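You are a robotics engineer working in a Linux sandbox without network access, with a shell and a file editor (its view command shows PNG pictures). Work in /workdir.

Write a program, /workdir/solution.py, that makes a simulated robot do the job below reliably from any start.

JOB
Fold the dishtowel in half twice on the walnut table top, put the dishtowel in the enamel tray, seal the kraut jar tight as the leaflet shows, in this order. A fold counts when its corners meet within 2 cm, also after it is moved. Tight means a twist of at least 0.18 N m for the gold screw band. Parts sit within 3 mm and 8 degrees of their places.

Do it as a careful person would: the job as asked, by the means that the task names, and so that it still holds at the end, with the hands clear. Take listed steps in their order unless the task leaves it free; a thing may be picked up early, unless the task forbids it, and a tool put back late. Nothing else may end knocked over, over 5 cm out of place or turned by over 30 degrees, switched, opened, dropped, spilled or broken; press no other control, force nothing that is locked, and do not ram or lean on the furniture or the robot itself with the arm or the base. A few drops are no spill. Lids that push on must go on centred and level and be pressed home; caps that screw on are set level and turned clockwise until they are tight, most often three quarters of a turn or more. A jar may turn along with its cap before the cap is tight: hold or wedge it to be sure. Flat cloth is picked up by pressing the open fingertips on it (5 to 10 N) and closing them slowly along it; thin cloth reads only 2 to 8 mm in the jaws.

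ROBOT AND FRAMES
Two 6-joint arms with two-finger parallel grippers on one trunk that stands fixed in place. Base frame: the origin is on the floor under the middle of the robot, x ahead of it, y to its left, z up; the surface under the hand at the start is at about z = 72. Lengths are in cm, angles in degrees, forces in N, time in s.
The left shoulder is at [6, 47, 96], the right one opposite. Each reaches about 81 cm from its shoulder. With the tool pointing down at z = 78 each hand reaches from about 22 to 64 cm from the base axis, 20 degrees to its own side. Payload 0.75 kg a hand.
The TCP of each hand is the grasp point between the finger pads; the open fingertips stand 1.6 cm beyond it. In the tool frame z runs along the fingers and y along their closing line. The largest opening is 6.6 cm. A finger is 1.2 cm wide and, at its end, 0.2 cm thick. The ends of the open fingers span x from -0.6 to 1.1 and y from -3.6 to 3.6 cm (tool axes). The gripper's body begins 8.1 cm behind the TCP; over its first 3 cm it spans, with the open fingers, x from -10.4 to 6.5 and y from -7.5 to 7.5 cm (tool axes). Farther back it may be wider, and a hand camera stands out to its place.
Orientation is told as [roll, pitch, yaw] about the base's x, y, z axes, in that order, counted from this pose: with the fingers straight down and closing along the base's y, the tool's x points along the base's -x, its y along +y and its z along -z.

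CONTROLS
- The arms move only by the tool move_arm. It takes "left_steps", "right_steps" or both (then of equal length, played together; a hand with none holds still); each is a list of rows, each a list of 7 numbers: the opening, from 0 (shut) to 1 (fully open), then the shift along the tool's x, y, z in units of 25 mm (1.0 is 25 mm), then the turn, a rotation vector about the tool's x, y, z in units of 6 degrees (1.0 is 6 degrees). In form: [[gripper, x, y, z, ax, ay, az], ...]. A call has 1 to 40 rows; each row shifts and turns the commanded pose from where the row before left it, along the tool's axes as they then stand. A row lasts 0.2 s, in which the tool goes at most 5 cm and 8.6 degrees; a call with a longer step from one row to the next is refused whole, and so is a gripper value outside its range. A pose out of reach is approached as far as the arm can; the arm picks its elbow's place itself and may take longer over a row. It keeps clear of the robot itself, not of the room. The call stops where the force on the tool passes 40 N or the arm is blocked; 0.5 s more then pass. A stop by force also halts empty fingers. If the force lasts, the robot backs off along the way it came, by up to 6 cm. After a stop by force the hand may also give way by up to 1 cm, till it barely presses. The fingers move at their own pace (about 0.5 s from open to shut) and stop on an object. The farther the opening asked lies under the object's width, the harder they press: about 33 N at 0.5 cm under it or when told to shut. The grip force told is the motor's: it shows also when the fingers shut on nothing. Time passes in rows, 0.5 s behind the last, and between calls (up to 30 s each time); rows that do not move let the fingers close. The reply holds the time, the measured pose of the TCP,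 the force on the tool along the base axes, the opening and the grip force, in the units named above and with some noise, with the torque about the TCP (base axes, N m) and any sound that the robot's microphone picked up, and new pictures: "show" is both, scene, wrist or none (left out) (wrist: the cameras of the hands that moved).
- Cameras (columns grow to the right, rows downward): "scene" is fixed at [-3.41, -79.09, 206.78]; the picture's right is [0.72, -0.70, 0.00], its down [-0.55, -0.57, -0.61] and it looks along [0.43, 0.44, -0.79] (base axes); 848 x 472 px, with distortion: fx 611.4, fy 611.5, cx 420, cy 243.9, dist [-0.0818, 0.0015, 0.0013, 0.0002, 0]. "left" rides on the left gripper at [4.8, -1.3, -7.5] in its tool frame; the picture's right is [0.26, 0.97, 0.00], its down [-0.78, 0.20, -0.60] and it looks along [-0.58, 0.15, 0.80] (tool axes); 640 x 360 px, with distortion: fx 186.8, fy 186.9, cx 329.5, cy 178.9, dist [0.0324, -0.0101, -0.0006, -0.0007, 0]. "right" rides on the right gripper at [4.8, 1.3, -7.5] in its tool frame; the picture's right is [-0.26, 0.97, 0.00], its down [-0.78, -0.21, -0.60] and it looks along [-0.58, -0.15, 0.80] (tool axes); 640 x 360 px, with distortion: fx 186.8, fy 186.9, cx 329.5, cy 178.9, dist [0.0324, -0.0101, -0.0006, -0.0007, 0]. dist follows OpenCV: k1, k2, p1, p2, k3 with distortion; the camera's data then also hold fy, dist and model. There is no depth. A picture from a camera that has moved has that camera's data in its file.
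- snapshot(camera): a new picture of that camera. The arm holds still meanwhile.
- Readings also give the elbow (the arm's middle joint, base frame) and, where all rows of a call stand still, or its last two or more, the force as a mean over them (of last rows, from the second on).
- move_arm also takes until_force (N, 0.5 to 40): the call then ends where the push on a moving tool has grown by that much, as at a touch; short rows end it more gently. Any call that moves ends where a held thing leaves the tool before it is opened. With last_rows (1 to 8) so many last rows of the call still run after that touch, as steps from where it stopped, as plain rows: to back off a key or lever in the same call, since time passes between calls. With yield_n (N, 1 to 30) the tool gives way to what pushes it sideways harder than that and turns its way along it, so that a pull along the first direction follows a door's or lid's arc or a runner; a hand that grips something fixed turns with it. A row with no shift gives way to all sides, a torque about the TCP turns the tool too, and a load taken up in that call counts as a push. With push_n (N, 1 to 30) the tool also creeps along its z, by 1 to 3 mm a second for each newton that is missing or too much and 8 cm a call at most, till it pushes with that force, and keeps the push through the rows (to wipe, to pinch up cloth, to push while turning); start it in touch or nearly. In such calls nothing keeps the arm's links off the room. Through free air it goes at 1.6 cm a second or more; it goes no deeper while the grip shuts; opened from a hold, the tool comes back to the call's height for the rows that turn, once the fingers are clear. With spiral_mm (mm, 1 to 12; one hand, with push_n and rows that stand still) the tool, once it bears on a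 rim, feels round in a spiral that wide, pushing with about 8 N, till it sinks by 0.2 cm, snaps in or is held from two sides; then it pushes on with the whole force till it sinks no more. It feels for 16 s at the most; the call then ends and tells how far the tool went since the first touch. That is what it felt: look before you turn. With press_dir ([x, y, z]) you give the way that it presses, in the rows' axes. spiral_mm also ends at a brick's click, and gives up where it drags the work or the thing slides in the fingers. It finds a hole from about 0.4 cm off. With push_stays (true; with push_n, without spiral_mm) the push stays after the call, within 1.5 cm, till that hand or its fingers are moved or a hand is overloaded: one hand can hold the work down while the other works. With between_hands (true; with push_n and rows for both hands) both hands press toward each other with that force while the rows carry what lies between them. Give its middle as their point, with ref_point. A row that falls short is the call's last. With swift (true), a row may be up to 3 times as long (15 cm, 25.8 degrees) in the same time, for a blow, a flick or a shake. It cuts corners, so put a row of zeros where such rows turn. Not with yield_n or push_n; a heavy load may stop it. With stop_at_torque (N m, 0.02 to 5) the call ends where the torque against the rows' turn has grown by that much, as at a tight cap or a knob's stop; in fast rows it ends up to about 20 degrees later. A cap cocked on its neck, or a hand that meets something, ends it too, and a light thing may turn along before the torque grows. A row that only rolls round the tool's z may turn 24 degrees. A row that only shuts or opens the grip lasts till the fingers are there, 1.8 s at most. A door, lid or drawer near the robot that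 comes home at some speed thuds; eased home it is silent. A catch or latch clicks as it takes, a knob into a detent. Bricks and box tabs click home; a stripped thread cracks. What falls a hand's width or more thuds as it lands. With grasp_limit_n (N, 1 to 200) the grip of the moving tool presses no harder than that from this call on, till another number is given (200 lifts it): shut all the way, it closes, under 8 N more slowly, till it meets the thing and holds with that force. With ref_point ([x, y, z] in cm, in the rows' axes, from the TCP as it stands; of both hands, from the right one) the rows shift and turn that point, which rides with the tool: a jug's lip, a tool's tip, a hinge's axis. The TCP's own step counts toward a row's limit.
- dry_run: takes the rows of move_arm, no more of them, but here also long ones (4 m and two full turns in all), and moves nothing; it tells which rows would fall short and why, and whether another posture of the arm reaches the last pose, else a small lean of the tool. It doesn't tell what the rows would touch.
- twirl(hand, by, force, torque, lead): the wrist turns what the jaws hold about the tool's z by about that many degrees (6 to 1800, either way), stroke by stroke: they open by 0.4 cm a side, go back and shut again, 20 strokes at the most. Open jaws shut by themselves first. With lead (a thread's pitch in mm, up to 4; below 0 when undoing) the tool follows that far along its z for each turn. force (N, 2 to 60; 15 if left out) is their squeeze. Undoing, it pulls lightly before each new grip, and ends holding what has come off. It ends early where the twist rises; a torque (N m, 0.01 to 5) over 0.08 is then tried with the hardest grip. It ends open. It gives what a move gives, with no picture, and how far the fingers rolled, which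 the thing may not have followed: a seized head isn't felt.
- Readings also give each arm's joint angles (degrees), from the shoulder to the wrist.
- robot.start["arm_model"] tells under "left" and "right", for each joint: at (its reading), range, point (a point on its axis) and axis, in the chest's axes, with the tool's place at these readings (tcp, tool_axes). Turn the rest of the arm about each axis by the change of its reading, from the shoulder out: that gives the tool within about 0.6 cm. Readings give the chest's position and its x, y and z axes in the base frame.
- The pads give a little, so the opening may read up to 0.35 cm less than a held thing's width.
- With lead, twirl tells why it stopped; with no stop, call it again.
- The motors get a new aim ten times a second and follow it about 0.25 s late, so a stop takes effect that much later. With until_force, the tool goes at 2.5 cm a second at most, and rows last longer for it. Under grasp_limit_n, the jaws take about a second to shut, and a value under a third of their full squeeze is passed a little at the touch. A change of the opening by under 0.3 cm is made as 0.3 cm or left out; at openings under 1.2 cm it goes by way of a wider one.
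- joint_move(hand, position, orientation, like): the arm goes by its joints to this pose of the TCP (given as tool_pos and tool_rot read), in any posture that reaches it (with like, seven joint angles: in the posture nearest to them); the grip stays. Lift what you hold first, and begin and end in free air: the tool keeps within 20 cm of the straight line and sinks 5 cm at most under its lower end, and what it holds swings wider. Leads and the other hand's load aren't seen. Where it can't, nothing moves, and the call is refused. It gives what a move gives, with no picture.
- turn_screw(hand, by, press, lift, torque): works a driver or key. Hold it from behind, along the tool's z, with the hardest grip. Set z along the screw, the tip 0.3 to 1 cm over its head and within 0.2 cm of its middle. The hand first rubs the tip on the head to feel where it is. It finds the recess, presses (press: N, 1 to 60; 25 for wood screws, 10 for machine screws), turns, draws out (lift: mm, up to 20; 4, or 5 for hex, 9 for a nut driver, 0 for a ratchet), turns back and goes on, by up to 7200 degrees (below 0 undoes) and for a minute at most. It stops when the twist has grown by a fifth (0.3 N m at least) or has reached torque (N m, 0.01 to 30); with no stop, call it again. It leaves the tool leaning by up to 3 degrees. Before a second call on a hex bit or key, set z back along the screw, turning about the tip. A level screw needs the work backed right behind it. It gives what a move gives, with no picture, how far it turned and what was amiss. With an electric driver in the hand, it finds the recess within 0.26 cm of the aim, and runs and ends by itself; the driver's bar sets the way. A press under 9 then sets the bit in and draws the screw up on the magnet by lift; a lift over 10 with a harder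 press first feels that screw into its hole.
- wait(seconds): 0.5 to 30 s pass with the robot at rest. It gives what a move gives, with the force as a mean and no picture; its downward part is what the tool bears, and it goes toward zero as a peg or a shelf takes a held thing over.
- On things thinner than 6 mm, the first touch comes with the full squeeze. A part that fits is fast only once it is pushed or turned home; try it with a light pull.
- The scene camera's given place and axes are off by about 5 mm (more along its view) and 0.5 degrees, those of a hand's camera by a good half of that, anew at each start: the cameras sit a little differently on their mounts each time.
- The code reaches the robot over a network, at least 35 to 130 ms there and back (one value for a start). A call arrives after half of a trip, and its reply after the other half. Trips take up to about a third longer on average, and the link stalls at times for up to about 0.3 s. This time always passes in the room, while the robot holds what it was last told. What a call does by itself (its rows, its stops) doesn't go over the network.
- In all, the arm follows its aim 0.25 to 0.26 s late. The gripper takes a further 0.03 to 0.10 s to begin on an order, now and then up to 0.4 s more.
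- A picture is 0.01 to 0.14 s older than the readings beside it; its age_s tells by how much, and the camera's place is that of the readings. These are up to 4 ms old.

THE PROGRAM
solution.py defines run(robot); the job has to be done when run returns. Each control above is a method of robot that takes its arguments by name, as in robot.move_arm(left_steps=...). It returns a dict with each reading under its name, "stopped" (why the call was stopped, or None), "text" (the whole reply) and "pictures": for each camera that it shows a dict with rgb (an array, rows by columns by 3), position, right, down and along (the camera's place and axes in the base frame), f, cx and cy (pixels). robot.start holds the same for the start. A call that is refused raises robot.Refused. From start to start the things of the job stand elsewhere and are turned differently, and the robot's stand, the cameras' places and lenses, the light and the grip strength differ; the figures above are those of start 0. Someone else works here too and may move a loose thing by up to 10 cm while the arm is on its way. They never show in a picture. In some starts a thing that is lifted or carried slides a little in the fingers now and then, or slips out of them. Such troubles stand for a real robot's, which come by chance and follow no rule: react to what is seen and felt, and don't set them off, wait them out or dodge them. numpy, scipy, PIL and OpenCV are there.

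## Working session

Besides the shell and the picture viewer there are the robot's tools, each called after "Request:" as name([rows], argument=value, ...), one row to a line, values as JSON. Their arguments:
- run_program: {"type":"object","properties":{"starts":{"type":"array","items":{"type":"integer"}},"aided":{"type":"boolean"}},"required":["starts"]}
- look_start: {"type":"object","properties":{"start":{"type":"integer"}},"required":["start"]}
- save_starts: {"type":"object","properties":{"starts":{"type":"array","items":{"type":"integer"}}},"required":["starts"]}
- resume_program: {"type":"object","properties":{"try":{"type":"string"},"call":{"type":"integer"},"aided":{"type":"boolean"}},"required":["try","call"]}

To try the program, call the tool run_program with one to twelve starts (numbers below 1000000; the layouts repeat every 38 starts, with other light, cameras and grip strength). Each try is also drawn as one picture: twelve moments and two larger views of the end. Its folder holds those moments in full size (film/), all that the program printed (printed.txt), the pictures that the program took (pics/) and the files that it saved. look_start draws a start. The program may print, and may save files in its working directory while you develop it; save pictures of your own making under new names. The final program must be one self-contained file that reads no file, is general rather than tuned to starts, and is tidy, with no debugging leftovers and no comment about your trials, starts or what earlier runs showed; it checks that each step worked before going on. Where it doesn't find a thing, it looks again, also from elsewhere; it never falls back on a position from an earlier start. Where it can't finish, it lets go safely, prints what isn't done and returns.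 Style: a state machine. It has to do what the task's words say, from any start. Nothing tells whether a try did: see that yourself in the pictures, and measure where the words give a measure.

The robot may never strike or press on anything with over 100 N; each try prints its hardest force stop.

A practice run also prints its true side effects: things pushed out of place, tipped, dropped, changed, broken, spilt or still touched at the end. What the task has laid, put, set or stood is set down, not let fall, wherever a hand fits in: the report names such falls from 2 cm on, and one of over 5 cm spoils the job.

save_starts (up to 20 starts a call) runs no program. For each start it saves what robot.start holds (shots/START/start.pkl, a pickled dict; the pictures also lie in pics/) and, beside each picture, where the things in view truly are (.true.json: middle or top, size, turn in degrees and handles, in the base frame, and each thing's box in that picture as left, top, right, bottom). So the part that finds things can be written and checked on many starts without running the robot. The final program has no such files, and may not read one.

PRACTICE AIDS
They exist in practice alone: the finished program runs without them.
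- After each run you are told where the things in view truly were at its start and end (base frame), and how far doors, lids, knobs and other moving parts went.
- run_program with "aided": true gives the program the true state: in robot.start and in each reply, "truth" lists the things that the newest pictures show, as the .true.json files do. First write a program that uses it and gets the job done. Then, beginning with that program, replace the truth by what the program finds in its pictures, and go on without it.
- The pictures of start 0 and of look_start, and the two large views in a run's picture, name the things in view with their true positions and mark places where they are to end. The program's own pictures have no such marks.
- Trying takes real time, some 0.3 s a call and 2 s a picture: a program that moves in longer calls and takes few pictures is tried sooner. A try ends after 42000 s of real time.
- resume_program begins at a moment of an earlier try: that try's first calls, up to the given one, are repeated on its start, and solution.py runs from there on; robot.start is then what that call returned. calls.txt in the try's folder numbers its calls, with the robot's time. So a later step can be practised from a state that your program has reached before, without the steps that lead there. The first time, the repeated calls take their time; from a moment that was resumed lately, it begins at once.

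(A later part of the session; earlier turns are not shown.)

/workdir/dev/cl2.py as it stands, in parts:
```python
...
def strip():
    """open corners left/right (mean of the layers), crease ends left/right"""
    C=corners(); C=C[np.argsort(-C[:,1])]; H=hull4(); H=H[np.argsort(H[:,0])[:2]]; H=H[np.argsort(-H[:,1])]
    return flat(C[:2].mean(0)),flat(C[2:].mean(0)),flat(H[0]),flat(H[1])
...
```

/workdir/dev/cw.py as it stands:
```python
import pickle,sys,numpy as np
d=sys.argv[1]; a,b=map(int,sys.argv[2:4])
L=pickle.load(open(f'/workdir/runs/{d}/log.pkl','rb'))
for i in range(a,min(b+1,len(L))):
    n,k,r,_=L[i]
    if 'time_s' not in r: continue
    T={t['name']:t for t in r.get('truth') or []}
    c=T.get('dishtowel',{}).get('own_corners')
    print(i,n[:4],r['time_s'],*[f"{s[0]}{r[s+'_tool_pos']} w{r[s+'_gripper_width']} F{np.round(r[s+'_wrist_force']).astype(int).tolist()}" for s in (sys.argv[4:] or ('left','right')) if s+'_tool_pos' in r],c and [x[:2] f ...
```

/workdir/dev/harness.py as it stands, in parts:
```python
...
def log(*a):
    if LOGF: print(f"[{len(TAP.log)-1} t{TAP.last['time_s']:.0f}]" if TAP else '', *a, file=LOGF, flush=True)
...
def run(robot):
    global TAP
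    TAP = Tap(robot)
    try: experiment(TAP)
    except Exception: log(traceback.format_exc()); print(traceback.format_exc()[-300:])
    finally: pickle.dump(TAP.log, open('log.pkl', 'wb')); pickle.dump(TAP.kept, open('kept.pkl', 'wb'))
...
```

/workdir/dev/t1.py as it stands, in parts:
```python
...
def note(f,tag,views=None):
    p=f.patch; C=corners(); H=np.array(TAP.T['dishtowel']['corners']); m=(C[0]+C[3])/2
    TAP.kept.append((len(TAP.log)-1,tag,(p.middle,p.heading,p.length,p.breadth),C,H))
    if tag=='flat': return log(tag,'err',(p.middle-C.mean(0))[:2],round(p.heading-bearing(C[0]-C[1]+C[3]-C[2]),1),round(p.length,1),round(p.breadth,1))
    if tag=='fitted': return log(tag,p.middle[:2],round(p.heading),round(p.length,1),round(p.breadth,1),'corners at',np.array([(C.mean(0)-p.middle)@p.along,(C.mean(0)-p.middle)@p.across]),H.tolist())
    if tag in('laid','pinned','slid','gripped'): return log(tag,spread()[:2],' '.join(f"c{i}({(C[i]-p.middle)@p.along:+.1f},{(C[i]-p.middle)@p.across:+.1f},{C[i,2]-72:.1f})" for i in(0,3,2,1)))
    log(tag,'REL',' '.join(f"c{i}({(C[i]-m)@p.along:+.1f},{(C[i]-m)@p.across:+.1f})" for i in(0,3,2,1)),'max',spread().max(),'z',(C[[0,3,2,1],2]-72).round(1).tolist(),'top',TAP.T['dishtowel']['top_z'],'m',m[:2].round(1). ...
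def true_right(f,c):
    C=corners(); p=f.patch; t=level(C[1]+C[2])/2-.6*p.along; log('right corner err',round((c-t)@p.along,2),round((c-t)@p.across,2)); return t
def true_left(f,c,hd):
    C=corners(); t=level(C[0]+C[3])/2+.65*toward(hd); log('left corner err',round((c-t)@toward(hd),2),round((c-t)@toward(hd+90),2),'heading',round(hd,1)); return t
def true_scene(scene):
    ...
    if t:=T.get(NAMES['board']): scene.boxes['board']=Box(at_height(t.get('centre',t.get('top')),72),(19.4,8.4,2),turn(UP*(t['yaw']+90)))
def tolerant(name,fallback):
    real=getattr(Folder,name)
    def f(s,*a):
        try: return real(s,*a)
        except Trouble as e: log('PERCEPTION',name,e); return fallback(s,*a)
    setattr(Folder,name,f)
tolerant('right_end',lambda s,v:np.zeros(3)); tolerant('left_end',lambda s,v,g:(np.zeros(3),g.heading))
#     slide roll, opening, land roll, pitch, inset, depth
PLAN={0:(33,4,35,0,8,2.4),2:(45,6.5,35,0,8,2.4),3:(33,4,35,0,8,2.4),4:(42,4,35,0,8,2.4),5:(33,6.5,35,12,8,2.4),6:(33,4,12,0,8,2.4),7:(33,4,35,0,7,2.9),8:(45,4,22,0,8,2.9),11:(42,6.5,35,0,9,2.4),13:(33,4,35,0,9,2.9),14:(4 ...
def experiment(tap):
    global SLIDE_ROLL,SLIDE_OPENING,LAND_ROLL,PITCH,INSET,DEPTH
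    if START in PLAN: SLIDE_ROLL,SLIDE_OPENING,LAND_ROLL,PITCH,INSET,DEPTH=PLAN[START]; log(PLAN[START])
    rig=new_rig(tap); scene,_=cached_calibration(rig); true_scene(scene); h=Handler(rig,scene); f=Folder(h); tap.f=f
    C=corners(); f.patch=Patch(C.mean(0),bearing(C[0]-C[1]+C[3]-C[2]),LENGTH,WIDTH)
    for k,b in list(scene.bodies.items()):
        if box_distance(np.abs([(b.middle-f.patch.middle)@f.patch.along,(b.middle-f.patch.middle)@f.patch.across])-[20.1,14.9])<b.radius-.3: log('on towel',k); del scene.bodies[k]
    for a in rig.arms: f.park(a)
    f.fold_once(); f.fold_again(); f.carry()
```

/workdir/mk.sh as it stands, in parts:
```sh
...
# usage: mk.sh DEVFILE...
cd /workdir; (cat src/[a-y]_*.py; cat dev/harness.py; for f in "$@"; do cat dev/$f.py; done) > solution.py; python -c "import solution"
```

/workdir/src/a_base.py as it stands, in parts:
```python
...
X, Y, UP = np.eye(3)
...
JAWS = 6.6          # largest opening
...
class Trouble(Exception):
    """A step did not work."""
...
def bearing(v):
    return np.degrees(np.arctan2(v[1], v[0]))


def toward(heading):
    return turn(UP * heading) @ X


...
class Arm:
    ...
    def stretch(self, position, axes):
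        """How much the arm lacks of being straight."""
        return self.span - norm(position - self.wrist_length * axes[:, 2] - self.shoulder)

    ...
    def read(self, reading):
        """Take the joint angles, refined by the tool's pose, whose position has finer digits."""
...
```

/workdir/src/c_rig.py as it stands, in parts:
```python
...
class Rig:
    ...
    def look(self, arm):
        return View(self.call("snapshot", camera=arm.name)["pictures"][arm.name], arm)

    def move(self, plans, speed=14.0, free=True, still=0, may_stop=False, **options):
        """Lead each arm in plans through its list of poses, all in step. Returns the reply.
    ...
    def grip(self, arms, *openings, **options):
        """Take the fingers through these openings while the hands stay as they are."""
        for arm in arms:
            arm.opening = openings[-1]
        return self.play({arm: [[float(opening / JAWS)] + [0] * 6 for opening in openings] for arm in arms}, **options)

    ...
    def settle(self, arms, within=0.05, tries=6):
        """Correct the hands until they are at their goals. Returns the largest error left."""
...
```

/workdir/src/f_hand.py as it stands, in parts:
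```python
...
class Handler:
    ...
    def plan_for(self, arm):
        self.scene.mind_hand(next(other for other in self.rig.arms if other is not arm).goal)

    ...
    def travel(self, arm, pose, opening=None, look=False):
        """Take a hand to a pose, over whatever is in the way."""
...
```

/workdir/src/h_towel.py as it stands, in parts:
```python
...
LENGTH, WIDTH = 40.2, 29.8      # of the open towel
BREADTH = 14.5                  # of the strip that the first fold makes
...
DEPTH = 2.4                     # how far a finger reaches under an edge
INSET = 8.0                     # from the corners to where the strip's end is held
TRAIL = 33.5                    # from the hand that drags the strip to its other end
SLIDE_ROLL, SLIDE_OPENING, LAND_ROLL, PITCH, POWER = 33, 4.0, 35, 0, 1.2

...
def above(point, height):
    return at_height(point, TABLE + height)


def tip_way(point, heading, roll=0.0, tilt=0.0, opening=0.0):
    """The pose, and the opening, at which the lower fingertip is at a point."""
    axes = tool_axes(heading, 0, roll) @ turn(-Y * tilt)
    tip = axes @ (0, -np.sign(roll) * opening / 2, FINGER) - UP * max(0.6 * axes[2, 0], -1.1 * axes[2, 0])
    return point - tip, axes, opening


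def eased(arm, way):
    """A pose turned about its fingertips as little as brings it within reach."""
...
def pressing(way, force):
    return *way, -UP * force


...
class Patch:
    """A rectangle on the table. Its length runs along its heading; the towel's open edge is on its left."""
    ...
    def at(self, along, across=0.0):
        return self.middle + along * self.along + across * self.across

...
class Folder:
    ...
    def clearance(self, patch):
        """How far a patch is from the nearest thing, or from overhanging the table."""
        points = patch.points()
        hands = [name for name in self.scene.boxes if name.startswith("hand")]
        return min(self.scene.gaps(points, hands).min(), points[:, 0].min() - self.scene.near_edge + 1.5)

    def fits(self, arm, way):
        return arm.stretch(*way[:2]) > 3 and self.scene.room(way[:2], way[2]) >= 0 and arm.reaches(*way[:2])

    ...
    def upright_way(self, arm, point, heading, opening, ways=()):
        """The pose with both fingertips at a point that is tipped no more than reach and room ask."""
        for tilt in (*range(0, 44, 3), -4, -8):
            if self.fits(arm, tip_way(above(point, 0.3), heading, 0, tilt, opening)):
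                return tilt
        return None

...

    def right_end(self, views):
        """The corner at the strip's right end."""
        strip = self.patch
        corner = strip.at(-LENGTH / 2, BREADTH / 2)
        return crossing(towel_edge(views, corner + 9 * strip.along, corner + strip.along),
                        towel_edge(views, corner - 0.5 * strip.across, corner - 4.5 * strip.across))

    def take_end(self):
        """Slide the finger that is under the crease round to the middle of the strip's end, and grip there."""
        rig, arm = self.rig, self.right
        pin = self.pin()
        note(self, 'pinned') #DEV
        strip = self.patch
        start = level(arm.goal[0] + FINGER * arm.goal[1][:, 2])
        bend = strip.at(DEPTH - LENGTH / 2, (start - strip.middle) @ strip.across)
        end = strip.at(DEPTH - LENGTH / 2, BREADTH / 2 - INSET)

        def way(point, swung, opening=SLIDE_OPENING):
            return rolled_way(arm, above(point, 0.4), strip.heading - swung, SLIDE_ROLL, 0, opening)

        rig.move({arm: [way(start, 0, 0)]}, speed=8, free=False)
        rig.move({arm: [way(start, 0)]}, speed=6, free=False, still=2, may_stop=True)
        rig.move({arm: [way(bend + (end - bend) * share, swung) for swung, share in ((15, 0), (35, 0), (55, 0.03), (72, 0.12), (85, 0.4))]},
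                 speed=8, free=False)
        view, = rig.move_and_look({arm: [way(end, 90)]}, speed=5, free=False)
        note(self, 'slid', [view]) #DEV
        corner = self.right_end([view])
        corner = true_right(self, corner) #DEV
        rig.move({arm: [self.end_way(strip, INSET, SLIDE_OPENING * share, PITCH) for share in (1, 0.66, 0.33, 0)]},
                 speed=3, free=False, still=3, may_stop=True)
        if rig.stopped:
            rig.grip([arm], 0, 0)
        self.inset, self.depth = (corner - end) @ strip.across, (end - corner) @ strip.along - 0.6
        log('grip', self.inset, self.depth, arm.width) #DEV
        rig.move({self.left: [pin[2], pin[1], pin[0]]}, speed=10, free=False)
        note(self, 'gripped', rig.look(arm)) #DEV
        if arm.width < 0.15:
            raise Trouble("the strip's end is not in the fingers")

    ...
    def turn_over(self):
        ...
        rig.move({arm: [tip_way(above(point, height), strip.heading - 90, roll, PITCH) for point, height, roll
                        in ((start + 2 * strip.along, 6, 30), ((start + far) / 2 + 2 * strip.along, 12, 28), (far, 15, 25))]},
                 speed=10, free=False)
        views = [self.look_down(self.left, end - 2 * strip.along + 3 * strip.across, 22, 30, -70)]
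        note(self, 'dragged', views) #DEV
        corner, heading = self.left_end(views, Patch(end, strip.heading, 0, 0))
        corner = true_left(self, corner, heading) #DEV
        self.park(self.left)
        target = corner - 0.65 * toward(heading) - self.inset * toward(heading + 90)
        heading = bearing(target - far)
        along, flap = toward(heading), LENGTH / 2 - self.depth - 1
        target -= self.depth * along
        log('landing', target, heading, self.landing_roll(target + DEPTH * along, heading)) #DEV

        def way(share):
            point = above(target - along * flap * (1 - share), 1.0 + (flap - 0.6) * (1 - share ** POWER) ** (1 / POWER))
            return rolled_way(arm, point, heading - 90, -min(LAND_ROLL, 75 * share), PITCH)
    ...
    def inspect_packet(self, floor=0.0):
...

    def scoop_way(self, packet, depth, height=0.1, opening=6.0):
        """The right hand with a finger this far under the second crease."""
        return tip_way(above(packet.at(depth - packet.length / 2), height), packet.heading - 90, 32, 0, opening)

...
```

View /workdir/v/a.png

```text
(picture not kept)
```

```bash
cd /workdir; cat src/e_scene.py src/f_hand.py
```

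```text
# ---------------------------------------------------------------- the scene

HAND_BOXES = (      # rail, camera stand, camera and wrist, by opposite corners in the tool's frame
    ((-3, -8, -11.5), (3, 8, -7.7)), ((-10.9, -2.6, -13), (-3, 2.6, -8)),
    ((3, -3.2, -10.5), (6.7, 3.2, -6.4)), ((-3.5, -3.5, -23), (3.5, 3.5, -17)))
PARTS_AREA = (18, 0), (82, 66)
SURE = 0.45     # merit from which a body counts as seen


@functools.cache
def hand_points(opening):
    """Points on the hand in the tool's frame, and the gap that each has to keep."""
    body = []
    for low, high in HAND_BOXES:
        ticks = [np.linspace(a, b, int((b - a) / 2) + 2) for a, b in zip(low, high)]
        points = np.stack(np.meshgrid(*ticks), -1).reshape(-1, 3)
        body.append(points[np.any((points == low) | (points == high), 1)])
    finger = np.vstack([np.linspace(a, b, 4, endpoint=False) for a, b in zip(FINGER_SECTIONS, FINGER_SECTIONS[1:])])
    finger = np.concatenate([finger, (finger + np.roll(finger, 1, 1)) / 2]).reshape(-1, 3) + Y * opening / 2
    points = np.vstack([finger, finger * [1, -1, 1]] + body)
    return points, np.interp(points[:, 2], [-6, FINGER], [0.8, 0.15])


class Box:
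    def __init__(self, middle, size, axes=np.eye(3)):
        self.middle, self.half, self.axes = np.array(middle, float), np.array(size) / 2, axes

    def size(self):
        return norm(self.half)

    def distance(self, points):
        return box_distance(np.abs((points - self.middle) @ self.axes) - self.half)


class Tray(Box):
    def distance(self, points):
        hollow = Box(self.middle + UP * 10.3, (2 * self.half[0] - 1.8, 2 * self.half[1] - 1.8, 20), self.axes)
        return np.maximum(super().distance(points), -hollow.distance(points))


def find_rectangle(views, material, size, z, area):
    """Middle, axes and contrast of the patch of a material that is most like a rectangle of this size."""
    points = grid(*area, 0.5, z)
    likeness = from_above(views, points, material)[0]
    span = np.ceil(np.hypot(*size) / 2) + 3
    offsets, found = grid((-span, -span), (span + 0.1, span + 0.1), 0.5, 0), []
    for heading in range(-90, 90, 2):
        beyond = (np.abs(offsets @ turn(UP * heading))[..., :2] - np.divide(size, 2)).max(-1)
        weights = np.clip(-2 * beyond, -1, 1) * np.exp(-np.abs(beyond) / 3) * (beyond < 3)
        weights /= np.where(weights > 0, weights.clip(0).sum(), (-weights).clip(0).sum())
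        contrast = cv2.filter2D(likeness, -1, weights, borderType=cv2.BORDER_CONSTANT)
        found.append((points.reshape(-1, 3)[contrast.argmax()], turn(UP * heading), contrast.max()))
    return max(found, key=lambda rectangle: rectangle[2])


def find_leaflet(features):
    """Boxes round the leaning leaflet and its foot, from the features that lie in its plane."""
    points = features[np.all((features > (52, -50, TABLE + 2)) & (features < (98, 50, TABLE + 27)), 1)]
    if len(points) < 12:
        raise Trouble("the leaflet is not to be seen")
    a, b, c = points[np.random.default_rng(0).integers(len(points), size=(3, 400))]
    normals = unit(np.cross(b - a, c - a))
    near = np.abs(normals @ points.T - np.sum(normals * a, 1)[:, None]) < 0.5
    points = points[near[np.argmax(near.sum(1) * (np.abs(normals[:, 0]) > 0.7))]]
    normal = np.linalg.svd(points - points.mean(0))[2][2]
    axes = turn(UP * bearing(normal * np.sign(normal[0])))
    sheet = axes @ turn(Y * 30)
    edges = np.percentile(points @ sheet[:, 1], (1, 99))
    middle = sheet @ [np.median(points @ sheet[:, 0]), edges.mean(), 0]
    middle += sheet[:, 2] * (TABLE + 13.5 - middle[2]) / sheet[2, 2]
    width = 44 + abs(edges[1] - edges[0] - 40)
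    return {"leaflet": Box(middle, (1.5, width, 32), sheet),
            "leaflet foot": Box(at_height(middle + 2 * axes[:, 0], TABLE), (21, width, 2), axes)}


class Scene:
    """Where the things are."""

    def __init__(self):
        self.bodies = {}
        self.boxes = {"trunk": Box((0, 0, 41), (35, 200, 83))}

    def others(self):
        return list(self.bodies.values())

    def gaps(self, points, without=()):
        """How far each point is from the nearest thing."""
        middle, gaps = points.mean(0), np.full(len(points), 12.0)
        span = norm(points - middle).max() + 4
        for name, thing in (self.bodies | self.boxes).items():
            if name not in without and norm(thing.middle - middle) < span + thing.size():
                gaps = np.minimum(gaps, thing.distance(points))
        return gaps

    def room(self, pose, opening, without=(), load=None):
        """The room that a hand and its load have to spare at a pose."""
        points, needs = hand_points(round(opening, 1))
        points = points @ pose[1].T + pose[0]
        if (over_table := np.min(points[:, 2] - TABLE - needs + needs.min())) < 0:
            return over_table
        room = np.min(self.gaps(points, without) - needs)
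        return min(room, self.gaps(load.carried(pose).hull(), without).min()) if load else room

    def search(self, name, views, area=PARTS_AREA, least=SURE - 0.15):
        """Look for a body in an area of the table and note it if it is there. Returns whether it is."""
        others = [body for body in self.others() if body.name != name]
        fits = [identify(name, spot, views, others) for spot in likely_spots(name, views, *area, 3)]
        for fit in fits:
            fit.merit -= 0.3 * any(body.distance(fit.middle) < 0 and body.merit > fit.merit for body in others)
        best = max(fits, key=lambda fit: fit.merit, default=None)
        if best and best.merit > least:
            self.bodies[name] = best
            return True
        return False

    def add_board(self, views):
        middle, axes, contrast = find_rectangle(views, "board", (19, 8), TABLE + 1, PARTS_AREA)
        if contrast < 0.15:
            raise Trouble("the parts board is not to be seen")
        gasket = self.bodies.get("gasket")
        along = axes[:, 0] * (np.sign((gasket.foot - middle) @ axes[:, 0]) if gasket else 1)
        for name, shift, size in (("board", 0, (19.4, 8.4, 2)), ("peg", 6, (4.2, 4.2, 5.2)),
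                                  ("bung holder", -0.7, (2.2, 2.2, 4)), ("chamber holder", -6.3, (2.8, 2.8, 6))):
            self.boxes[name] = Box(at_height(middle + shift * along, TABLE), size, axes)

    def add_tray(self, views):
        middle, axes, contrast = find_rectangle(views, "lid", (27, 22), TABLE + 2.5, ((20, -72), (84, -8)))
        if contrast < 0.08:
            raise Trouble("the tray is not to be seen")
        self.boxes["tray"] = Tray(at_height(middle, TABLE), (27, 22, 5), axes)

    def mind_hand(self, pose):
        """Count the hand that holds still among the things."""
        for k, (low, high) in enumerate(HAND_BOXES + (((-2, -5.5, -8), (2, 5.5, FINGER)),)):
            self.boxes[f"hand {k}"] = Box(pose[0] + pose[1] @ np.add(low, high) / 2, np.subtract(high, low) + 1, pose[1])


# ---------------------------------------------------------------- handling the round things

GRIPS = {       # radius, the stretch of the body's height that the fingertips may take, and the force
    "jar": (2.55, 10.2, 11.2, 200), "weight": (0.475, 0.95, 2.0, 20), "gasket": (2.55, 0.13, 0.4, 14),
    "lid": (1.19, 1.1, 2.0, 20), "band": (2.88, 0.5, 1.5, 200), "bung": (1.1, 1.15, 1.6, 12),
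    "chamber": (1.6, 2.0, 3.6, 16), "bell": (0.95, 2.2, 2.7, 10), "cap": (1.9, 0.4, 1.2, 14),
}
OVERVIEW = ((33, 18), (31, 36), (35, 53), (52, 53), (66, 47), (49, 35), (64, 28), (50, 16))


def grip_opening(name):
    return min(2 * GRIPS[name][0] + 1.4, JAWS)


def nominal_load(name, slant):
    """A body in the frame of a tool that grips it at this angle to its axis."""
    _, low, high, _ = GRIPS[name]
    axis = UP @ tool_axes(0, slant)
    height = (low + high) / 2 + ((high - low) / 2 - 0.62 * abs(axis[0])) * axis[2]
    beyond = (UP - axis * axis[2]) * 0.55 / max(abs(axis[0]), 0.5)
    return Body(name, FINGER * UP - beyond - axis * height, axis)


def bringing(load, target, axes):
    """The tool pose, turned as little as can be from these axes, that has its load at a target."""
    axes = swing(axes @ load.axis, target.axis) @ axes
    return target.foot - axes @ load.foot, axes


class Handler:
    """Moves the hands among the things, and the round things with the left hand."""

    def __init__(self, rig, scene):
        self.rig, self.scene, self.arm = rig, scene, rig.left
        self.load = None        # the body in the left hand, in the tool's frame

    def load_of(self, arm):
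        return self.load if arm is self.arm else None

    def plan_for(self, arm):
        self.scene.mind_hand(next(other for other in self.rig.arms if other is not arm).goal)

    def hopping(self, way, margins, openings, load):
        """The poses of a way, raised where they would have less room than the margins."""
        lifts, steps = np.zeros(len(way)), np.arange(len(way))
        for k in steps:
            while lifts[k] < 20:
                lack = margins[k] - min(self.scene.room(raised(way[k], lifts[k]), width, load=load) for width in openings)
                if lack <= 0:
                    break
                lifts[k] += max(lack, 0.5)
        lifts = np.max(lifts - 2.0 * np.maximum(np.abs(steps - steps[:, None]) - 1, 0), 1)
        return [raised(step, lift) for step, lift in zip(way, lifts)]

    def travel(self, arm, pose, opening=None, look=False):
        """Take a hand to a pose, over whatever is in the way."""
        self.plan_for(arm)
        start, opening = arm.goal, arm.opening if opening is None else opening
        load = self.load_of(arm)
        count = int(max(norm(pose[0] - start[0]) / 2.7, arm.turn_to(pose) / 6.4)) + 1
        way, arm.goal = [start] + arm.path(pose, count), start
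        margins = [min(1.5, *(norm(p[:2] - end[:2]) / 2 + norm(turn_of(axes.T @ r)) / 12 - 0.3 for end, axes in (start, pose)))
                   for p, r in way]
        way = self.hopping(way, margins, [arm.width] if load else [arm.width, opening], load)
        for position, axes in way[1:-1]:
            position -= unit(at_height(position - arm.shoulder, 0)) * max(0, 3 - arm.stretch(position, axes))
        way = way[int(way[0][0][2] == start[0][2]):] + [pose] * int(way[-1][0][2] > pose[0][2] + 0.01)
        plans = {arm: [(*step, opening) for step in way]}
        return self.rig.move_and_look(plans, speed=20)[0] if look else self.rig.move(plans, speed=20, still=1)

    def viewpoint(self, arm, spot, distance, steep, heading):
        """A pose that sees a spot, as near as can be to this angle from the vertical and this heading."""
        self.plan_for(arm)
        sight = unit((1.8, 0, FINGER) - arm.mount[0])
        options = itertools.product(range(-180, 180, 15), range(-45, 46, 15), (0, 4, 8))
        for spin, lean, more in sorted(options, key=lambda o: abs(o[0]) / 4 + abs(o[1]) + 4 * o[2]):
            axes = tool_axes(heading + spin, steep + lean - angle(sight, UP))
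            pose = spot - axes @ (arm.mount[0] + sight * (distance + more)), axes
            if arm.stretch(*pose) > 4 and self.scene.room(pose, JAWS, load=self.load_of(arm)) > 1.5 and arm.reaches(*pose):
                return pose
        raise Trouble("there is no way to look at " + str(spot.round()))

    def look_at(self, arm, *sight):
        return self.travel(arm, self.viewpoint(arm, *sight), None if self.load_of(arm) else JAWS, look=True)

    def overview(self):
        return [self.look_at(self.arm, np.array([x, y, TABLE]), 27, 5, 100 if x > 45 else 60) for x, y in OVERVIEW]

    def inspect(self, name):
        """Look at a body from close by, and search for it if it is not where it was."""
        last = self.scene.bodies.get(name)
        for distance, span in ((16, 2), (25, 14)) * bool(last):
            heading = bearing(last.middle - self.arm.shoulder)
            views = [self.look_at(self.arm, last.middle, distance, 22, heading + spin) for spin in (60, -15)]
            if self.scene.search(name, views, (last.middle - span - 6, last.middle + span + 6), SURE):
                return self.scene.bodies[name]
        self.scene.bodies.pop(name, None)
        if self.scene.search(name, self.overview()):
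            raise Trouble(f"the {name} is somewhere else")
        raise Trouble(f"the {name} is not to be found")

    def strain(self, load, pose):
        """By how much the arm is too straight: there its friction reads as a force that stops it."""
        return max(0, (11 if load.name == "jar" else 5.5) - self.arm.stretch(*pose))

    def best_pose(self, load, target, heading, without=()):
        """A roomy and reachable tool pose that has a load at a target, near a heading; or None."""
        self.plan_for(self.arm)
        frame = turn(UP * bearing(target.axis)) @ turn(Y * target.lean)
        opening, options = grip_opening(load.name), []
        for spin in range(0, 360, 12):
            pose = bringing(load, target, frame @ tool_axes(spin) @ swing(load.axis, -UP))
            if angle(pose[1][:, 2], -UP) < 62 and abs(pose[1][2, 1]) < 0.3 and self.arm.stretch(*pose) > 2.5:
                room = min(self.scene.room(raised(pose, lift), opening, (load.name, *without)) for lift in (0, 4))
                cost = abs(wrap(bearing(np.cross(pose[1][:, 1], UP)) - heading)) / 90 - 3 * min(room, 0.6)
                cost += self.strain(load, pose) / 4
                options += [(cost, pose)] * bool(room > 0)
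        return next((pose for _, pose in sorted(options, key=lambda option: option[0])
                     if self.arm.reaches(*pose) and self.arm.reaches(*raised(pose, 4))), None)

    def grasps(self, body, limit=180, without=("peg",)):
        """Ways to pick a body up, as pairs of the load that it makes and the tool's pose; the best first."""
        found = []
        for slant in sorted({*range(-180, 181, 10), -15, -5, 5, 15}):
            if abs(slant) <= limit and abs(abs(slant) - body.lean) <= 50:
                load = nominal_load(body.name, slant)
                if pose := self.best_pose(load, body, bearing(body.middle - self.arm.shoulder) + 30, without):
                    found.append((abs(slant) + 7 * self.strain(load, pose), load, pose))
        return [grasp[1:] for grasp in sorted(found, key=lambda grasp: grasp[0])]

    def pick(self, load, pose):
        """Pick a body up and hold it just clear of where it was."""
        rig, arm, name = self.rig, self.arm, load.name
        body, (radius, _, _, force) = self.scene.bodies[name], GRIPS[name]
        hover = body.hull()[:, 2].max() + 1.2 - (pose[0] + FINGER * pose[1][:, 2])[2]
        view = self.travel(arm, raised(pose, hover), grip_opening(name), look=True)
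        others, slack = self.scene.others(), (1, 1, 0.08) + ((1, 1, 5) if 12 < body.lean < 168 else (0.1, 0.1, 0.1))
        body = body.aligned([view], others, 0.8).fitted([view], others, slack)
        log('low look', describe(body)) #DEV
        if body.merit < SURE - 0.3 * (name == "jar"):
            raise Trouble(f"the {name} is no longer there")
        pose = bringing(load, body, pose[1])
        rig.move({arm: [raised(pose, hover - 0.6)]}, speed=6, still=1)
        rig.settle([arm], 0.15, 2)
        rig.move({arm: [pose]}, speed=5, still=1)
        rig.settle([arm], 0.08, 3)
        load = body.seen_from(arm.pose)
        log('at grasp', round(arm.error(), 2), load.foot, arm.force) #DEV
        rig.grip([arm], 0, 0, grasp_limit_n=force)
        log('gripped', arm.width) #DEV
        if not radius < arm.width < 2 * radius + 0.3:
            self.release(name)
            raise Trouble(f"the {name} is not in the fingers")
        self.load = load.moved(-Y * load.middle[1])
        del self.scene.bodies[name]

    def held(self):
        return self.load.carried(self.arm.pose)

    def measure_load(self, views, base=()):
        """Fit the load to the views; it may have slid in the fingers."""
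        name, frame, others = self.load.name, self.arm.pose[1], self.scene.others()
        fit = self.held().fitted(views, others, (0.1, 0.1, 0.1, 0.5, 1.5, 0.5), (3, 2, 2, 1.5, 1.5), frame)
        if fit.merit < 0.75:
            guesses = [self.held().moved(0, turn(frame[:, 1] * lean)).aligned(views, others, 1.0, frame[:, [0, 2, 1]])
                       for lean in (0, -8, 8, -18, 18)]
            slid = max(guesses, key=lambda guess: guess.merit).fitted(views, others, (0.5, 0.1, 0.5, 1, 8, 1), frame=frame)
            fit = slid if slid.merit > fit.merit + 0.06 else fit
        self.load = fit.seen_from(self.arm.pose)
        log('load', self.load.foot, self.load.axis, 'merit', round(fit.merit, 2), 'w', self.arm.width, describe(fit)) #DEV
        if self.arm.width < GRIPS[name][0]:
            raise Trouble(f"the {name} has slipped out")

    def release(self, name, gap=1.2):
        """Open the fingers and draw the hand up."""
        opening = min(max(self.arm.width, 2 * GRIPS[name][0]) + gap, JAWS)
        if self.load:
            self.scene.bodies[name], self.load = self.held(), None
        self.rig.grip([self.arm], opening, opening)
        self.rig.move({self.arm: [raised(self.arm.pose, 1.0)]}, speed=4, free=False)
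        self.rig.move({self.arm: [raised(self.arm.goal, 3.5)]}, speed=8, still=1)

    def free_spots(self, name, avoid):
        """Places on the table within easy reach and away from a point, the best first."""
        spots = grid((self.scene.near_edge + 4, 12), (58, 56), 2.0, TABLE + 0.5).reshape(-1, 3)
        gaps = self.scene.gaps(spots, (name,))
        reach, last = norm((spots - self.arm.shoulder)[:, :2]), self.scene.bodies[name].middle
        cost = 0.05 * norm(spots - last) + np.maximum(7 - gaps, 0) + 0.3 * np.maximum(np.abs(reach - 42) - 7, 0)
        cost += 0.6 * np.maximum(16 - norm(spots - avoid), 0)
        return spots[np.argsort(cost)[:9:3]]

    def relay(self, body, leans, avoid):
        """Put a body down at a handier place, with the first of these leans that can be had."""
        grasps, spots = self.grasps(body), self.free_spots(body.name, avoid)
        for lean, (load, pose), spot, spin in itertools.product(leans, grasps, spots, (0, 180, 90, -90)):
            heading = bearing(spot - self.arm.shoulder)
            target = Body(body.name, spot, turn(np.cross(UP, toward(heading + spin)) * lean) @ UP).resting(TABLE)
            if (lean or not spin) and abs(angle(load.axis, -UP) - lean) < 50 and (down := self.best_pose(load, target, heading)):
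                self.pick(load, pose)
                return self.put_down(target, down[1])
        raise Trouble(f"there is no way to move the {body.name}")

    def lift(self):
        self.measure_load(self.rig.move_and_look({self.arm: [raised(self.arm.goal, 1.8)]}, speed=5))

    def put_down(self, target, axes):
        self.lift()
        self.measure_load([self.travel(self.arm, raised(bringing(self.load, target, axes), 1.5), look=True)])
        pose = bringing(self.load, target, axes)
        self.rig.move({self.arm: [raised(pose, 0.3)]}, speed=5, still=1)
        self.rig.settle([self.arm], 0.1, 2)
        self.rig.move({self.arm: [(*raised(pose, -0.1), None, -UP)]}, speed=3, free=False, still=1)
        self.release(target.name)

    def jar_route(self):
        """Points along a way among the things to a place where both hands can work at the jar."""
        jar = self.scene.bodies["jar"]
        points = grid((self.scene.near_edge + 6, -8), (78, 50), 1.0, TABLE + 1.2)
        index, points = np.arange(points[..., 0].size).reshape(points.shape[:2]), points.reshape(-1, 3)
        gaps = self.scene.gaps(points, ("jar",)) - jar.radius
        reach = norm((points - self.arm.shoulder)[:, :2])
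        toll = np.interp(gaps, (0.3, 0.7, 2), (40, 6, 1)) + np.interp(reach, (58, 70, 74), (0, 2, 200))
        a, b = np.hstack([[index[:-1, 1:-1].ravel(), np.roll(index, (-i, -j), (0, 1))[:-1, 1:-1].ravel()]
                          for i, j in ((0, 1), (1, 0), (1, 1), (1, -1))])
        graph = sparse.csr_matrix(((toll[a] + toll[b]) / 2 * norm(points[a] - points[b]), (a, b)), (len(points),) * 2)
        way, previous = sparse.csgraph.dijkstra(graph, False, norm(points - jar.foot).argmin(), True)
        cost = (0.03 * way + np.maximum(reach - 49, 0) ** 2 / 4 + np.maximum(8 - gaps, 0) ** 2 / 3 + 0.3 * np.maximum(points[:, 0] - 46, 0)
                + 0.5 * np.maximum(norm((points - self.rig.right.shoulder)[:, :2]) - 72, 0))
        route = [cost.argmin()]
        while previous[route[0]] >= 0:
            route.insert(0, previous[route[0]])
        return ndimage.uniform_filter1d(np.vstack([jar.foot, points[route]]), 3, 0, mode="nearest")

    def move_jar(self):
        rig, arm, jar = self.rig, self.arm, self.inspect("jar")
        route = self.jar_route()
        for name in PARTS:
            if name in self.scene.bodies and norm((self.scene.bodies[name].middle - route[-1])[:2]) < 11 and name != "gasket":
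                self.relay(self.inspect(name), (0, 90), route[-1])
        route = self.jar_route()
        log('route', route[0], route[-1], len(route)) #DEV
        for load, pose in self.grasps(jar, 50):
            way = [bringing(load, Body("jar", at_height(point, jar.foot[2])), pose[1]) for point in route[::-2][::-1]]
            if all(arm.reaches(*raised(step, 4)) and self.scene.room(step, JAWS, ("jar",)) > 0.5 for step in way):
                break
        else:
            raise Trouble("there is no way to move the jar")
        self.pick(load, pose)
        down = at_height(way[-1][0], arm.goal[0][2]), arm.goal[1]
        way = [(at_height(position, down[0][2] + 0.7), down[1]) for position, _ in [arm.goal] + way]
        way = [(*step, None, 6 * UP) for step in self.hopping(way, [0.4] * len(way), [arm.width], self.load)]
        log('jar lifts', max(w[0][2] for w in way) - down[0][2]) #DEV
        rig.move({arm: way[:1]}, speed=3, free=False, still=1)
        log('jar up', arm.pose[0] - arm.goal[0]) #DEV
        rig.move({arm: way[1:]}, speed=9, free=False, still=1)
        log('jar there', arm.pose[0] - arm.goal[0], arm.width, arm.force) #DEV
        rig.move({arm: [(*down, None, -UP)]}, speed=2, free=False, still=2)
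        self.release("jar")
```

```bash
cd /workdir
python3 - <<'E'
import re
f='src/h_towel.py'; s=open(f).read()
s=s.replace("SLIDE_ROLL, SLIDE_OPENING, LAND_ROLL, PITCH, POWER = 33, 4.0, 35, 0, 1.2","SLIDE_ROLL, SLIDE_DEPTH, LAND_ROLL, PITCH, POWER, CARRY, FLIP, RISE = 40, 2.4, 35, 0, 1.2, 'low', 1, 0")
s=s.replace("INSET = 8.0 ","INSET = 7.0 ").replace("SLIDE_OPENING","JAWS")
s=s.replace("return arm.stretch(*way[:2]) > 3 and self.scene","return arm.stretch(*way[:2]) > 3.5 and self.scene")
a=s.index("    def right_end"); b=s.index("    def take_end"); s=s[:a]+s[b:]
s=s.replace("""        bend = strip.at(DEPTH - LENGTH / 2, (start - strip.middle) @ strip.across)
        end = strip.at(DEPTH - LENGTH / 2, BREADTH / 2 - INSET)
""","""        bend = strip.at(SLIDE_DEPTH - LENGTH / 2, (start - strip.middle) @ strip.across)
        end = strip.at(SLIDE_DEPTH - LENGTH / 2, BREADTH / 2 - INSET)
""")
s=s.replace("""        corner = self.right_end([view])
        corner = true_right(self, corner) #DEV
""","")
s=s.replace("""        self.inset, self.depth = (corner - end) @ strip.across, (end - corner) @ strip.along - 0.6
        log('grip', self.inset, self.depth, arm.width) #DEV
""","""        self.inset, self.depth = INSET, DEPTH
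""")
s=s.replace("target = corner - 0.65 * toward(heading) - self.inset * toward(heading + 90)","target = corner - 0.65 * toward(heading) - (self.inset + 0.4) * toward(heading + 90)")
a=s.index("    def scoop_way")
s=s[:a]+'''    def scoop_way(self, packet, depth, height=0.3, opening=6.0):
        """The right hand with a finger this far under the second crease."""
        return tip_way(above(packet.at(depth - packet.length / 2), height), packet.heading - 90, 32, 0, opening)

    def shove(self, goal):
        """Press on the packet and slide it to another place."""
        rig, arm, packet = self.rig, self.right, self.patch
        tilts = [self.upright_way(arm, patch.at(-2), patch.heading - 90, 5.0) for patch in (packet, goal)]
        if None in tilts:
            raise Trouble("the packet cannot be slid there")
        first, last = ([eased(arm, tip_way(above(patch.at(-2), height), patch.heading - 90, 0, max(tilts), 5.0)) for height in (7, 0.5)]
                       for patch in (packet, goal))
        log('shove', goal.middle - packet.middle, goal.heading - packet.heading, tilts) #DEV
        self.handler.travel(arm, first[0][:2], 5.0)
        rig.move({arm: [first[1], pressing(first[1], 7), pressing(last[1], 7), last[1], last[0]]}, speed=6, free=False)
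        self.patch = goal
        self.inspect_packet()

    def make_way(self):
        """Slide the packet off the tray if a finger cannot get under its crease."""
        packet = self.patch
        self.handler.plan_for(self.right)
        shift = next((shift for shift in range(12) if self.fits(self.right, self.scoop_way(packet, shift - 1.8))), None)
        if shift is None:
            raise Trouble("there is no room to take the packet")
        if shift:
            self.shove(Patch(packet.at(shift + 1), packet.heading, packet.length, packet.breadth))

    def square_up(self):
        """Slide the packet to where its crease faces the tray's long side."""
        tray, packet = self.scene.boxes["tray"], self.patch
        out = tray.axes[:, 1] * np.sign(tray.axes[1, 1])
        self.handler.plan_for(self.right)
        for aside, gap in itertools.product((-2, -3.5, -5), (7, 6, 8, 10)):
            goal = Patch(tray.middle + out * (11 + gap + packet.length / 2) + aside * np.cross(out, UP), bearing(out), packet.length, packet.breadth)
            if (self.clearance(goal) > 1 and self.fits(self.right, self.scoop_way(goal, -2.5))
                    and self.upright_way(self.right, goal.at(-2), goal.heading - 90, 5.0) is not None):
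                return self.shove(goal)
        raise Trouble("there is no room for the packet beside the tray")

    def scoop(self):
        rig, arm, packet = self.rig, self.right, self.patch
        self.handler.travel(arm, self.scoop_way(packet, -1.8, 3)[:2], 6.0)
        rig.move({arm: [self.scoop_way(packet, -1.8)]}, speed=4, still=1)
        rig.settle([arm], 0.1, 3)
        rig.move({arm: [self.scoop_way(packet, DEPTH + 0.2)]}, speed=4, free=False, still=1, may_stop=True)
        note(self, 'scooped', rig.look(arm)) #DEV
        rig.move({arm: [self.scoop_way(packet, DEPTH + 0.2, 0.4 + RISE * (1 - opening / 6), opening) for opening in (4.8, 3.6, 2.4, 1.2, 0)]},
                 speed=2, free=False, still=3, may_stop=True)
        if rig.stopped:
            rig.grip([arm], 0, 0)
        note(self, 'taken', rig.look(arm)) #DEV

    def drag_in(self):
        rig, arm, tray = self.rig, self.right, self.scene.boxes["tray"]
        self.square_up()
        self.scoop()
        packet = self.patch
        out = tray.axes[:, 1] * np.sign(tray.axes[1, 1])
        start = packet.at(DEPTH - packet.length / 2)
        end = start + out * ((tray.middle - start) @ out - 8.3)

        def way(point, height, roll, opening=0):
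            return eased(arm, tip_way(above(point, height), bearing(out) - 90, roll, 0, opening))

        rig.move({arm: [way(start, 3, 32), way(start - 2 * out, 5.5, 35), way(end + 8 * out, 5.5, 35)]}, speed=6, free=False)
        note(self, 'hanging', rig.look(arm)) #DEV
        rig.move({arm: [way(end + 0.5 * out, 4.5, 30), way(end, 3, 22), way(end, 1.6, 14)]}, speed=6, free=False, still=1)
        note(self, 'down', rig.look(arm)) #DEV
        rig.move({arm: [way(end, 1.6, 14, 1.5), way(end, 1.6, 14, 3.5), way(end - 1.3 * out, 3.3, 25, 3.5), way(end - 3 * out, 5, 25, 3.5), way(end - 3 * out, 9, 10, JAWS)]},
                 speed=6, free=False)
        self.patch = Patch(end + out * (packet.length / 2 - DEPTH), bearing(out), packet.length, BREADTH)

    def tray_ways(self):
        """Poses that lay the hanging packet along the tray, from first to last."""
        tray, hang = self.scene.boxes["tray"], self.patch.length - DEPTH
        nearer = -tray.axes[:, 0] * np.sign(tray.axes[0, 0])
        for back, roll in itertools.product((-nearer, nearer), (32, 25, 15, 5)):
            end = tray.middle + back * (self.patch.length / 2 - DEPTH + 0.5)
            rim = -13.3 - (self.patch.length / 2 - DEPTH + 0.5)
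            steps = ((rim - 3, hang + 5, 0), (rim - 2.5, hang + 1, 0), (rim + 4, hang, 0.5), (rim + 8, hang - 2.7, 1),
                     (rim + 12, hang - 7.5, 1), (rim + 15, 6, 1), (-1.5, 4.5, 1))
            if CARRY == 'floor':
                steps = ((rim + 2, hang + 5, 0), (rim + 2.5, hang + 1.5, 0.2), (rim + 6, hang - 0.2, 0.5), (rim + 10, hang - 3, 0.8),
                         (rim + 14, hang - 7, 1), (rim + 17, 7, 1), (-1.5, 4, 1))
            steps = [(*step, 0) for step in steps] + [(0, 1.5, 1, 0), (0, 1.3, 1, 1.5), (0, 1.3, 1, 3.5), (2.3, 2.6, 1, 3.5), (3.2, 7, 0.5, JAWS)]
            ways = [eased(self.right, tip_way(above(end + back * out, height), bearing(back) + 90 * FLIP, FLIP * roll * share, 0, opening))
                    for out, height, share, opening in steps]
            if all(self.fits(self.right, way) for way in ways[:1] + ways[7:]):
                log('tray', back, roll) #DEV
                return ways, Patch(tray.middle + 0.5 * back, bearing(-back), self.patch.length, BREADTH)
        raise Trouble("there is no way to lay the packet in the tray")

    def hang_in(self):
        rig, arm = self.rig, self.right
        self.make_way()
        packet, (ways, laid) = self.patch, self.tray_ways()
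        self.scoop()
        hang = packet.length - DEPTH
        rig.move({arm: [eased(arm, tip_way(above(packet.at(DEPTH + on - packet.length / 2), height), packet.heading - 90, roll))
                        for on, height, roll in ((0.7, 3.5, 20), (3, 0.55 * hang, 5), (0.6 * hang, hang + 3, 0), (0.6 * hang, hang + 5, 0))]},
                 speed=10, free=False)
        rig.move({arm: ways[:1]}, speed=9, free=False, still=5)
        self.patch = laid
        note(self, 'hanging', rig.look(arm)) #DEV
        rig.move({arm: ways[1:5]}, speed=7, free=False)
        note(self, 'halfway', rig.look(arm)) #DEV
        rig.move({arm: ways[5:8]}, speed=7, free=False, still=1)
        note(self, 'down', rig.look(arm)) #DEV
        rig.move({arm: ways[8:]}, speed=6, free=False)

    def carry(self):
        self.drag_in() if CARRY == 'low' else self.hang_in()
        self.inspect_packet(0.4)
'''
open(f,'w').write(s)
f='dev/t1.py'; s=open(f).read()
s=re.sub(r"def true_right.*\n    .*\n","",s)
s=s.replace("'heading',round(hd,1)); return t","'heading',round(hd,1)); return c if c.any() else t")
s=s.replace("tolerant('right_end',lambda s,v:np.zeros(3)); ","")
s=s.replace("def tolerant(name,fallback):\n    real=getattr(Folder,name)","def tolerant(name,fallback,cls=Folder):\n    real=getattr(cls,name)").replace("setattr(Folder,name,f)","setattr(cls,name,f)")
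s=s.replace("#     slide roll, opening, land roll, pitch, inset, depth","tolerant('fitted',lambda s,*a:s,Patch)\n#     slide roll, slide depth, inset, pitch, carry, flip, rise")
s=re.sub(r"PLAN=\{.*\n","""PLAN={0:(40,2.4,7,0,'rim',-1,0),2:(40,1.8,7,0,'low',1,0),3:(33,2.4,7,0,'low',1,1.5),4:(40,2.4,6,0,'low',1,1.5),5:(33,1.8,7,12,'rim',1,1.5),6:(45,2.4,7,0,'floor',-1,0),
      7:(40,2.4,7.5,0,'low',1,0),8:(45,1.8,6.5,0,'rim',-1,1.5),11:(40,2.4,7,0,'floor',-1,1.5),13:(40,2.4,7,0,'low',1,1.5),14:(40,2.4,7,12,'rim',1,0),44:(40,1.8,6,0,'rim',-1,0)}
""",s)
s=s.replace("SLIDE_ROLL,SLIDE_OPENING,LAND_ROLL,PITCH,INSET,DEPTH","SLIDE_ROLL,SLIDE_DEPTH,INSET,PITCH,CARRY,FLIP,RISE")
s=s.replace("except Exception: log(traceback.format_exc()); print(traceback.format_exc()[-300:])","")
open(f,'w').write(s)
f='dev/harness.py'; s=open(f).read(); s=s.replace("print(traceback.format_exc()[-300:])","print(traceback.format_exc()[-80:])"); open(f,'w').write(s)
E
cat dev/mockt.py; cd dev; OMP_NUM_THREADS=1 timeout 550 python3 mockt.py "[0,2,3,4,5,6,7,8,11,13,14,44]" 2>&1 | cut -c1-200 | tail -40
```

```text
import sys; sys.argv,arg=sys.argv[:1],sys.argv[1]
from mock import *
exec(open('/workdir/dev/mockd.py').read().split('from mock import *')[1].split('def setT')[0].replace("        sc=Scene()","            if s.scene:\n                rm=s.scene.gaps(hand_points(round(a.width,1))[0]@a.command[1].T+a.command[0],[k for k in s.scene.boxes if k[:4]=='hand']).min()\n                if rm<s.things[0]: s.things=(float(round(rm,1)),len(S.TAP.log),a.name[0])\n        sc=Scene()"))
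S.note=lambda f,tag,v=None:S.log(tag)
S.true_right=lambda f,c:c; S.true_left=lambda f,c,h:c
Patch.fitted=lambda s,*a:s
Folder.right_end=lambda s,v:s.patch.at(-20.7,BREADTH/2); Folder.left_end=lambda s,v,g:(g.at(0,BREADTH/2),g.heading)
if len(sys.orig_argv)>3: S.PLAN={}
D=S.SLIDE_ROLL,S.SLIDE_OPENING,S.LAND_ROLL,S.PITCH,S.INSET,S.DEPTH
for n in eval(arg):
    S.SLIDE_ROLL,S.SLIDE_OPENING,S.LAND_ROLL,S.PITCH,S.INSET,S.DEPTH=D
    F=setup(n%38); S.START=n; S.LOGF=open(f'/tmp/mock{n}.txt','w'); S.TAP=S.Tap(F); F.near=F.low=F.things=(99,); t0=time.time()
    try: S.experiment(S.TAP); o='ok'
    except Exception as e: S.log(traceback.format_exc()); o=str(e)[:45]
    S.LOGF.close(); L=open(f'/tmp/mock{n}.txt').read(); g=lambda k:' '.join(l.split(k,1)[1].strip()[:m] for l in L.split('\n') if '] '+k in l for m in [{'strip':24}.get(k,99)])
    print(n,o,'t%.0f cpu%.0f'%(F.t,time.time()-t0),'gap',F.minroom,'near',F.near[0],'things',F.things,'bad',len(F.bad),F.bad[0][:2] if F.bad else '','|',g('strip'),'| pin',g('pin '),'| roll',g('landing').split(' ')[-1],'| shove',g('shove'),g('on towel'),flush=True)
0 ok t116 cpu4 gap (2.7, 19) near 21.5 things (0.7, 49, 'r') bad 0  | [38.5  -5.78  0.  ] 90 2 | pin 0 38 | roll 32 | shove  
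2 ok t122 cpu4 gap (2.7, 19) near 21.5 things (-0.3, 24, 'r') bad 0  | [35.5  -9.05  0.  ] 90 3 | pin 0 38 | roll 35 | shove  
3 ok t116 cpu4 gap (2.7, 19) near 25.2 things (0.5, 47, 'r') bad 0  | [34.    4.23  0.  ] 90 3 | pin 0 38 | roll 11 | shove  
4 ok t121 cpu4 gap (2.7, 19) near 21.4 things (0.5, 47, 'r') bad 0  | [35.5  -0.77  0.  ] 82 1 | pin 0 38 | roll 23 | shove  
5 ok t122 cpu4 gap (2.7, 19) near 22.7 things (0.9, 47, 'r') bad 0  | [34.   -1.88  0.  ] 90 3 | pin 0 38 | roll 35 | shove  
6 ok t120 cpu3 gap (2.7, 19) near 20.0 things (0.9, 47, 'r') bad 0  | [35.5  -5.62  0.  ] 90 4 | pin 0 38 | roll 12 | shove  
7 ok t126 cpu4 gap (2.7, 19) near 23.7 things (0.7, 49, 'r') bad 0  | [32.5  -2.48  0.  ] 90 1 | pin 0 38 | roll 35 | shove  
8 ok t119 cpu3 gap (2.8, 19) near 20.0 things (-0.2, 24, 'r') bad 0  | [37.   -8.67  0.  ] 98 2 | pin 0 38 | roll 22 | shove  
11 ok t124 cpu3 gap (2.7, 19) near 22.8 things (-0.1, 24, 'r') bad 0  | [34.   -9.78  0.  ] 90 4 | pin 0 38 | roll 32 | shove  
13 ok t151 cpu4 gap (2.7, 19) near 20.6 things (0.7, 24, 'r') bad 0  | [31.   -6.78  0.  ] 98 2 | pin 2 30 | roll 32 | shove 2 
14 ok t120 cpu3 gap (2.7, 19) near 22.8 things (0.8, 47, 'r') bad 0  | [34.  -1.2  0. ] 90 3.00 | pin 0 38 | roll 35 | shove  
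44 ok t136 cpu4 gap (2.7, 19) near 20.0 things (0.9, 52, 'r') bad 0  | [35.5  -5.62  0.  ] 90 4 | pin 0 38 | roll 22 | shove 1 
```

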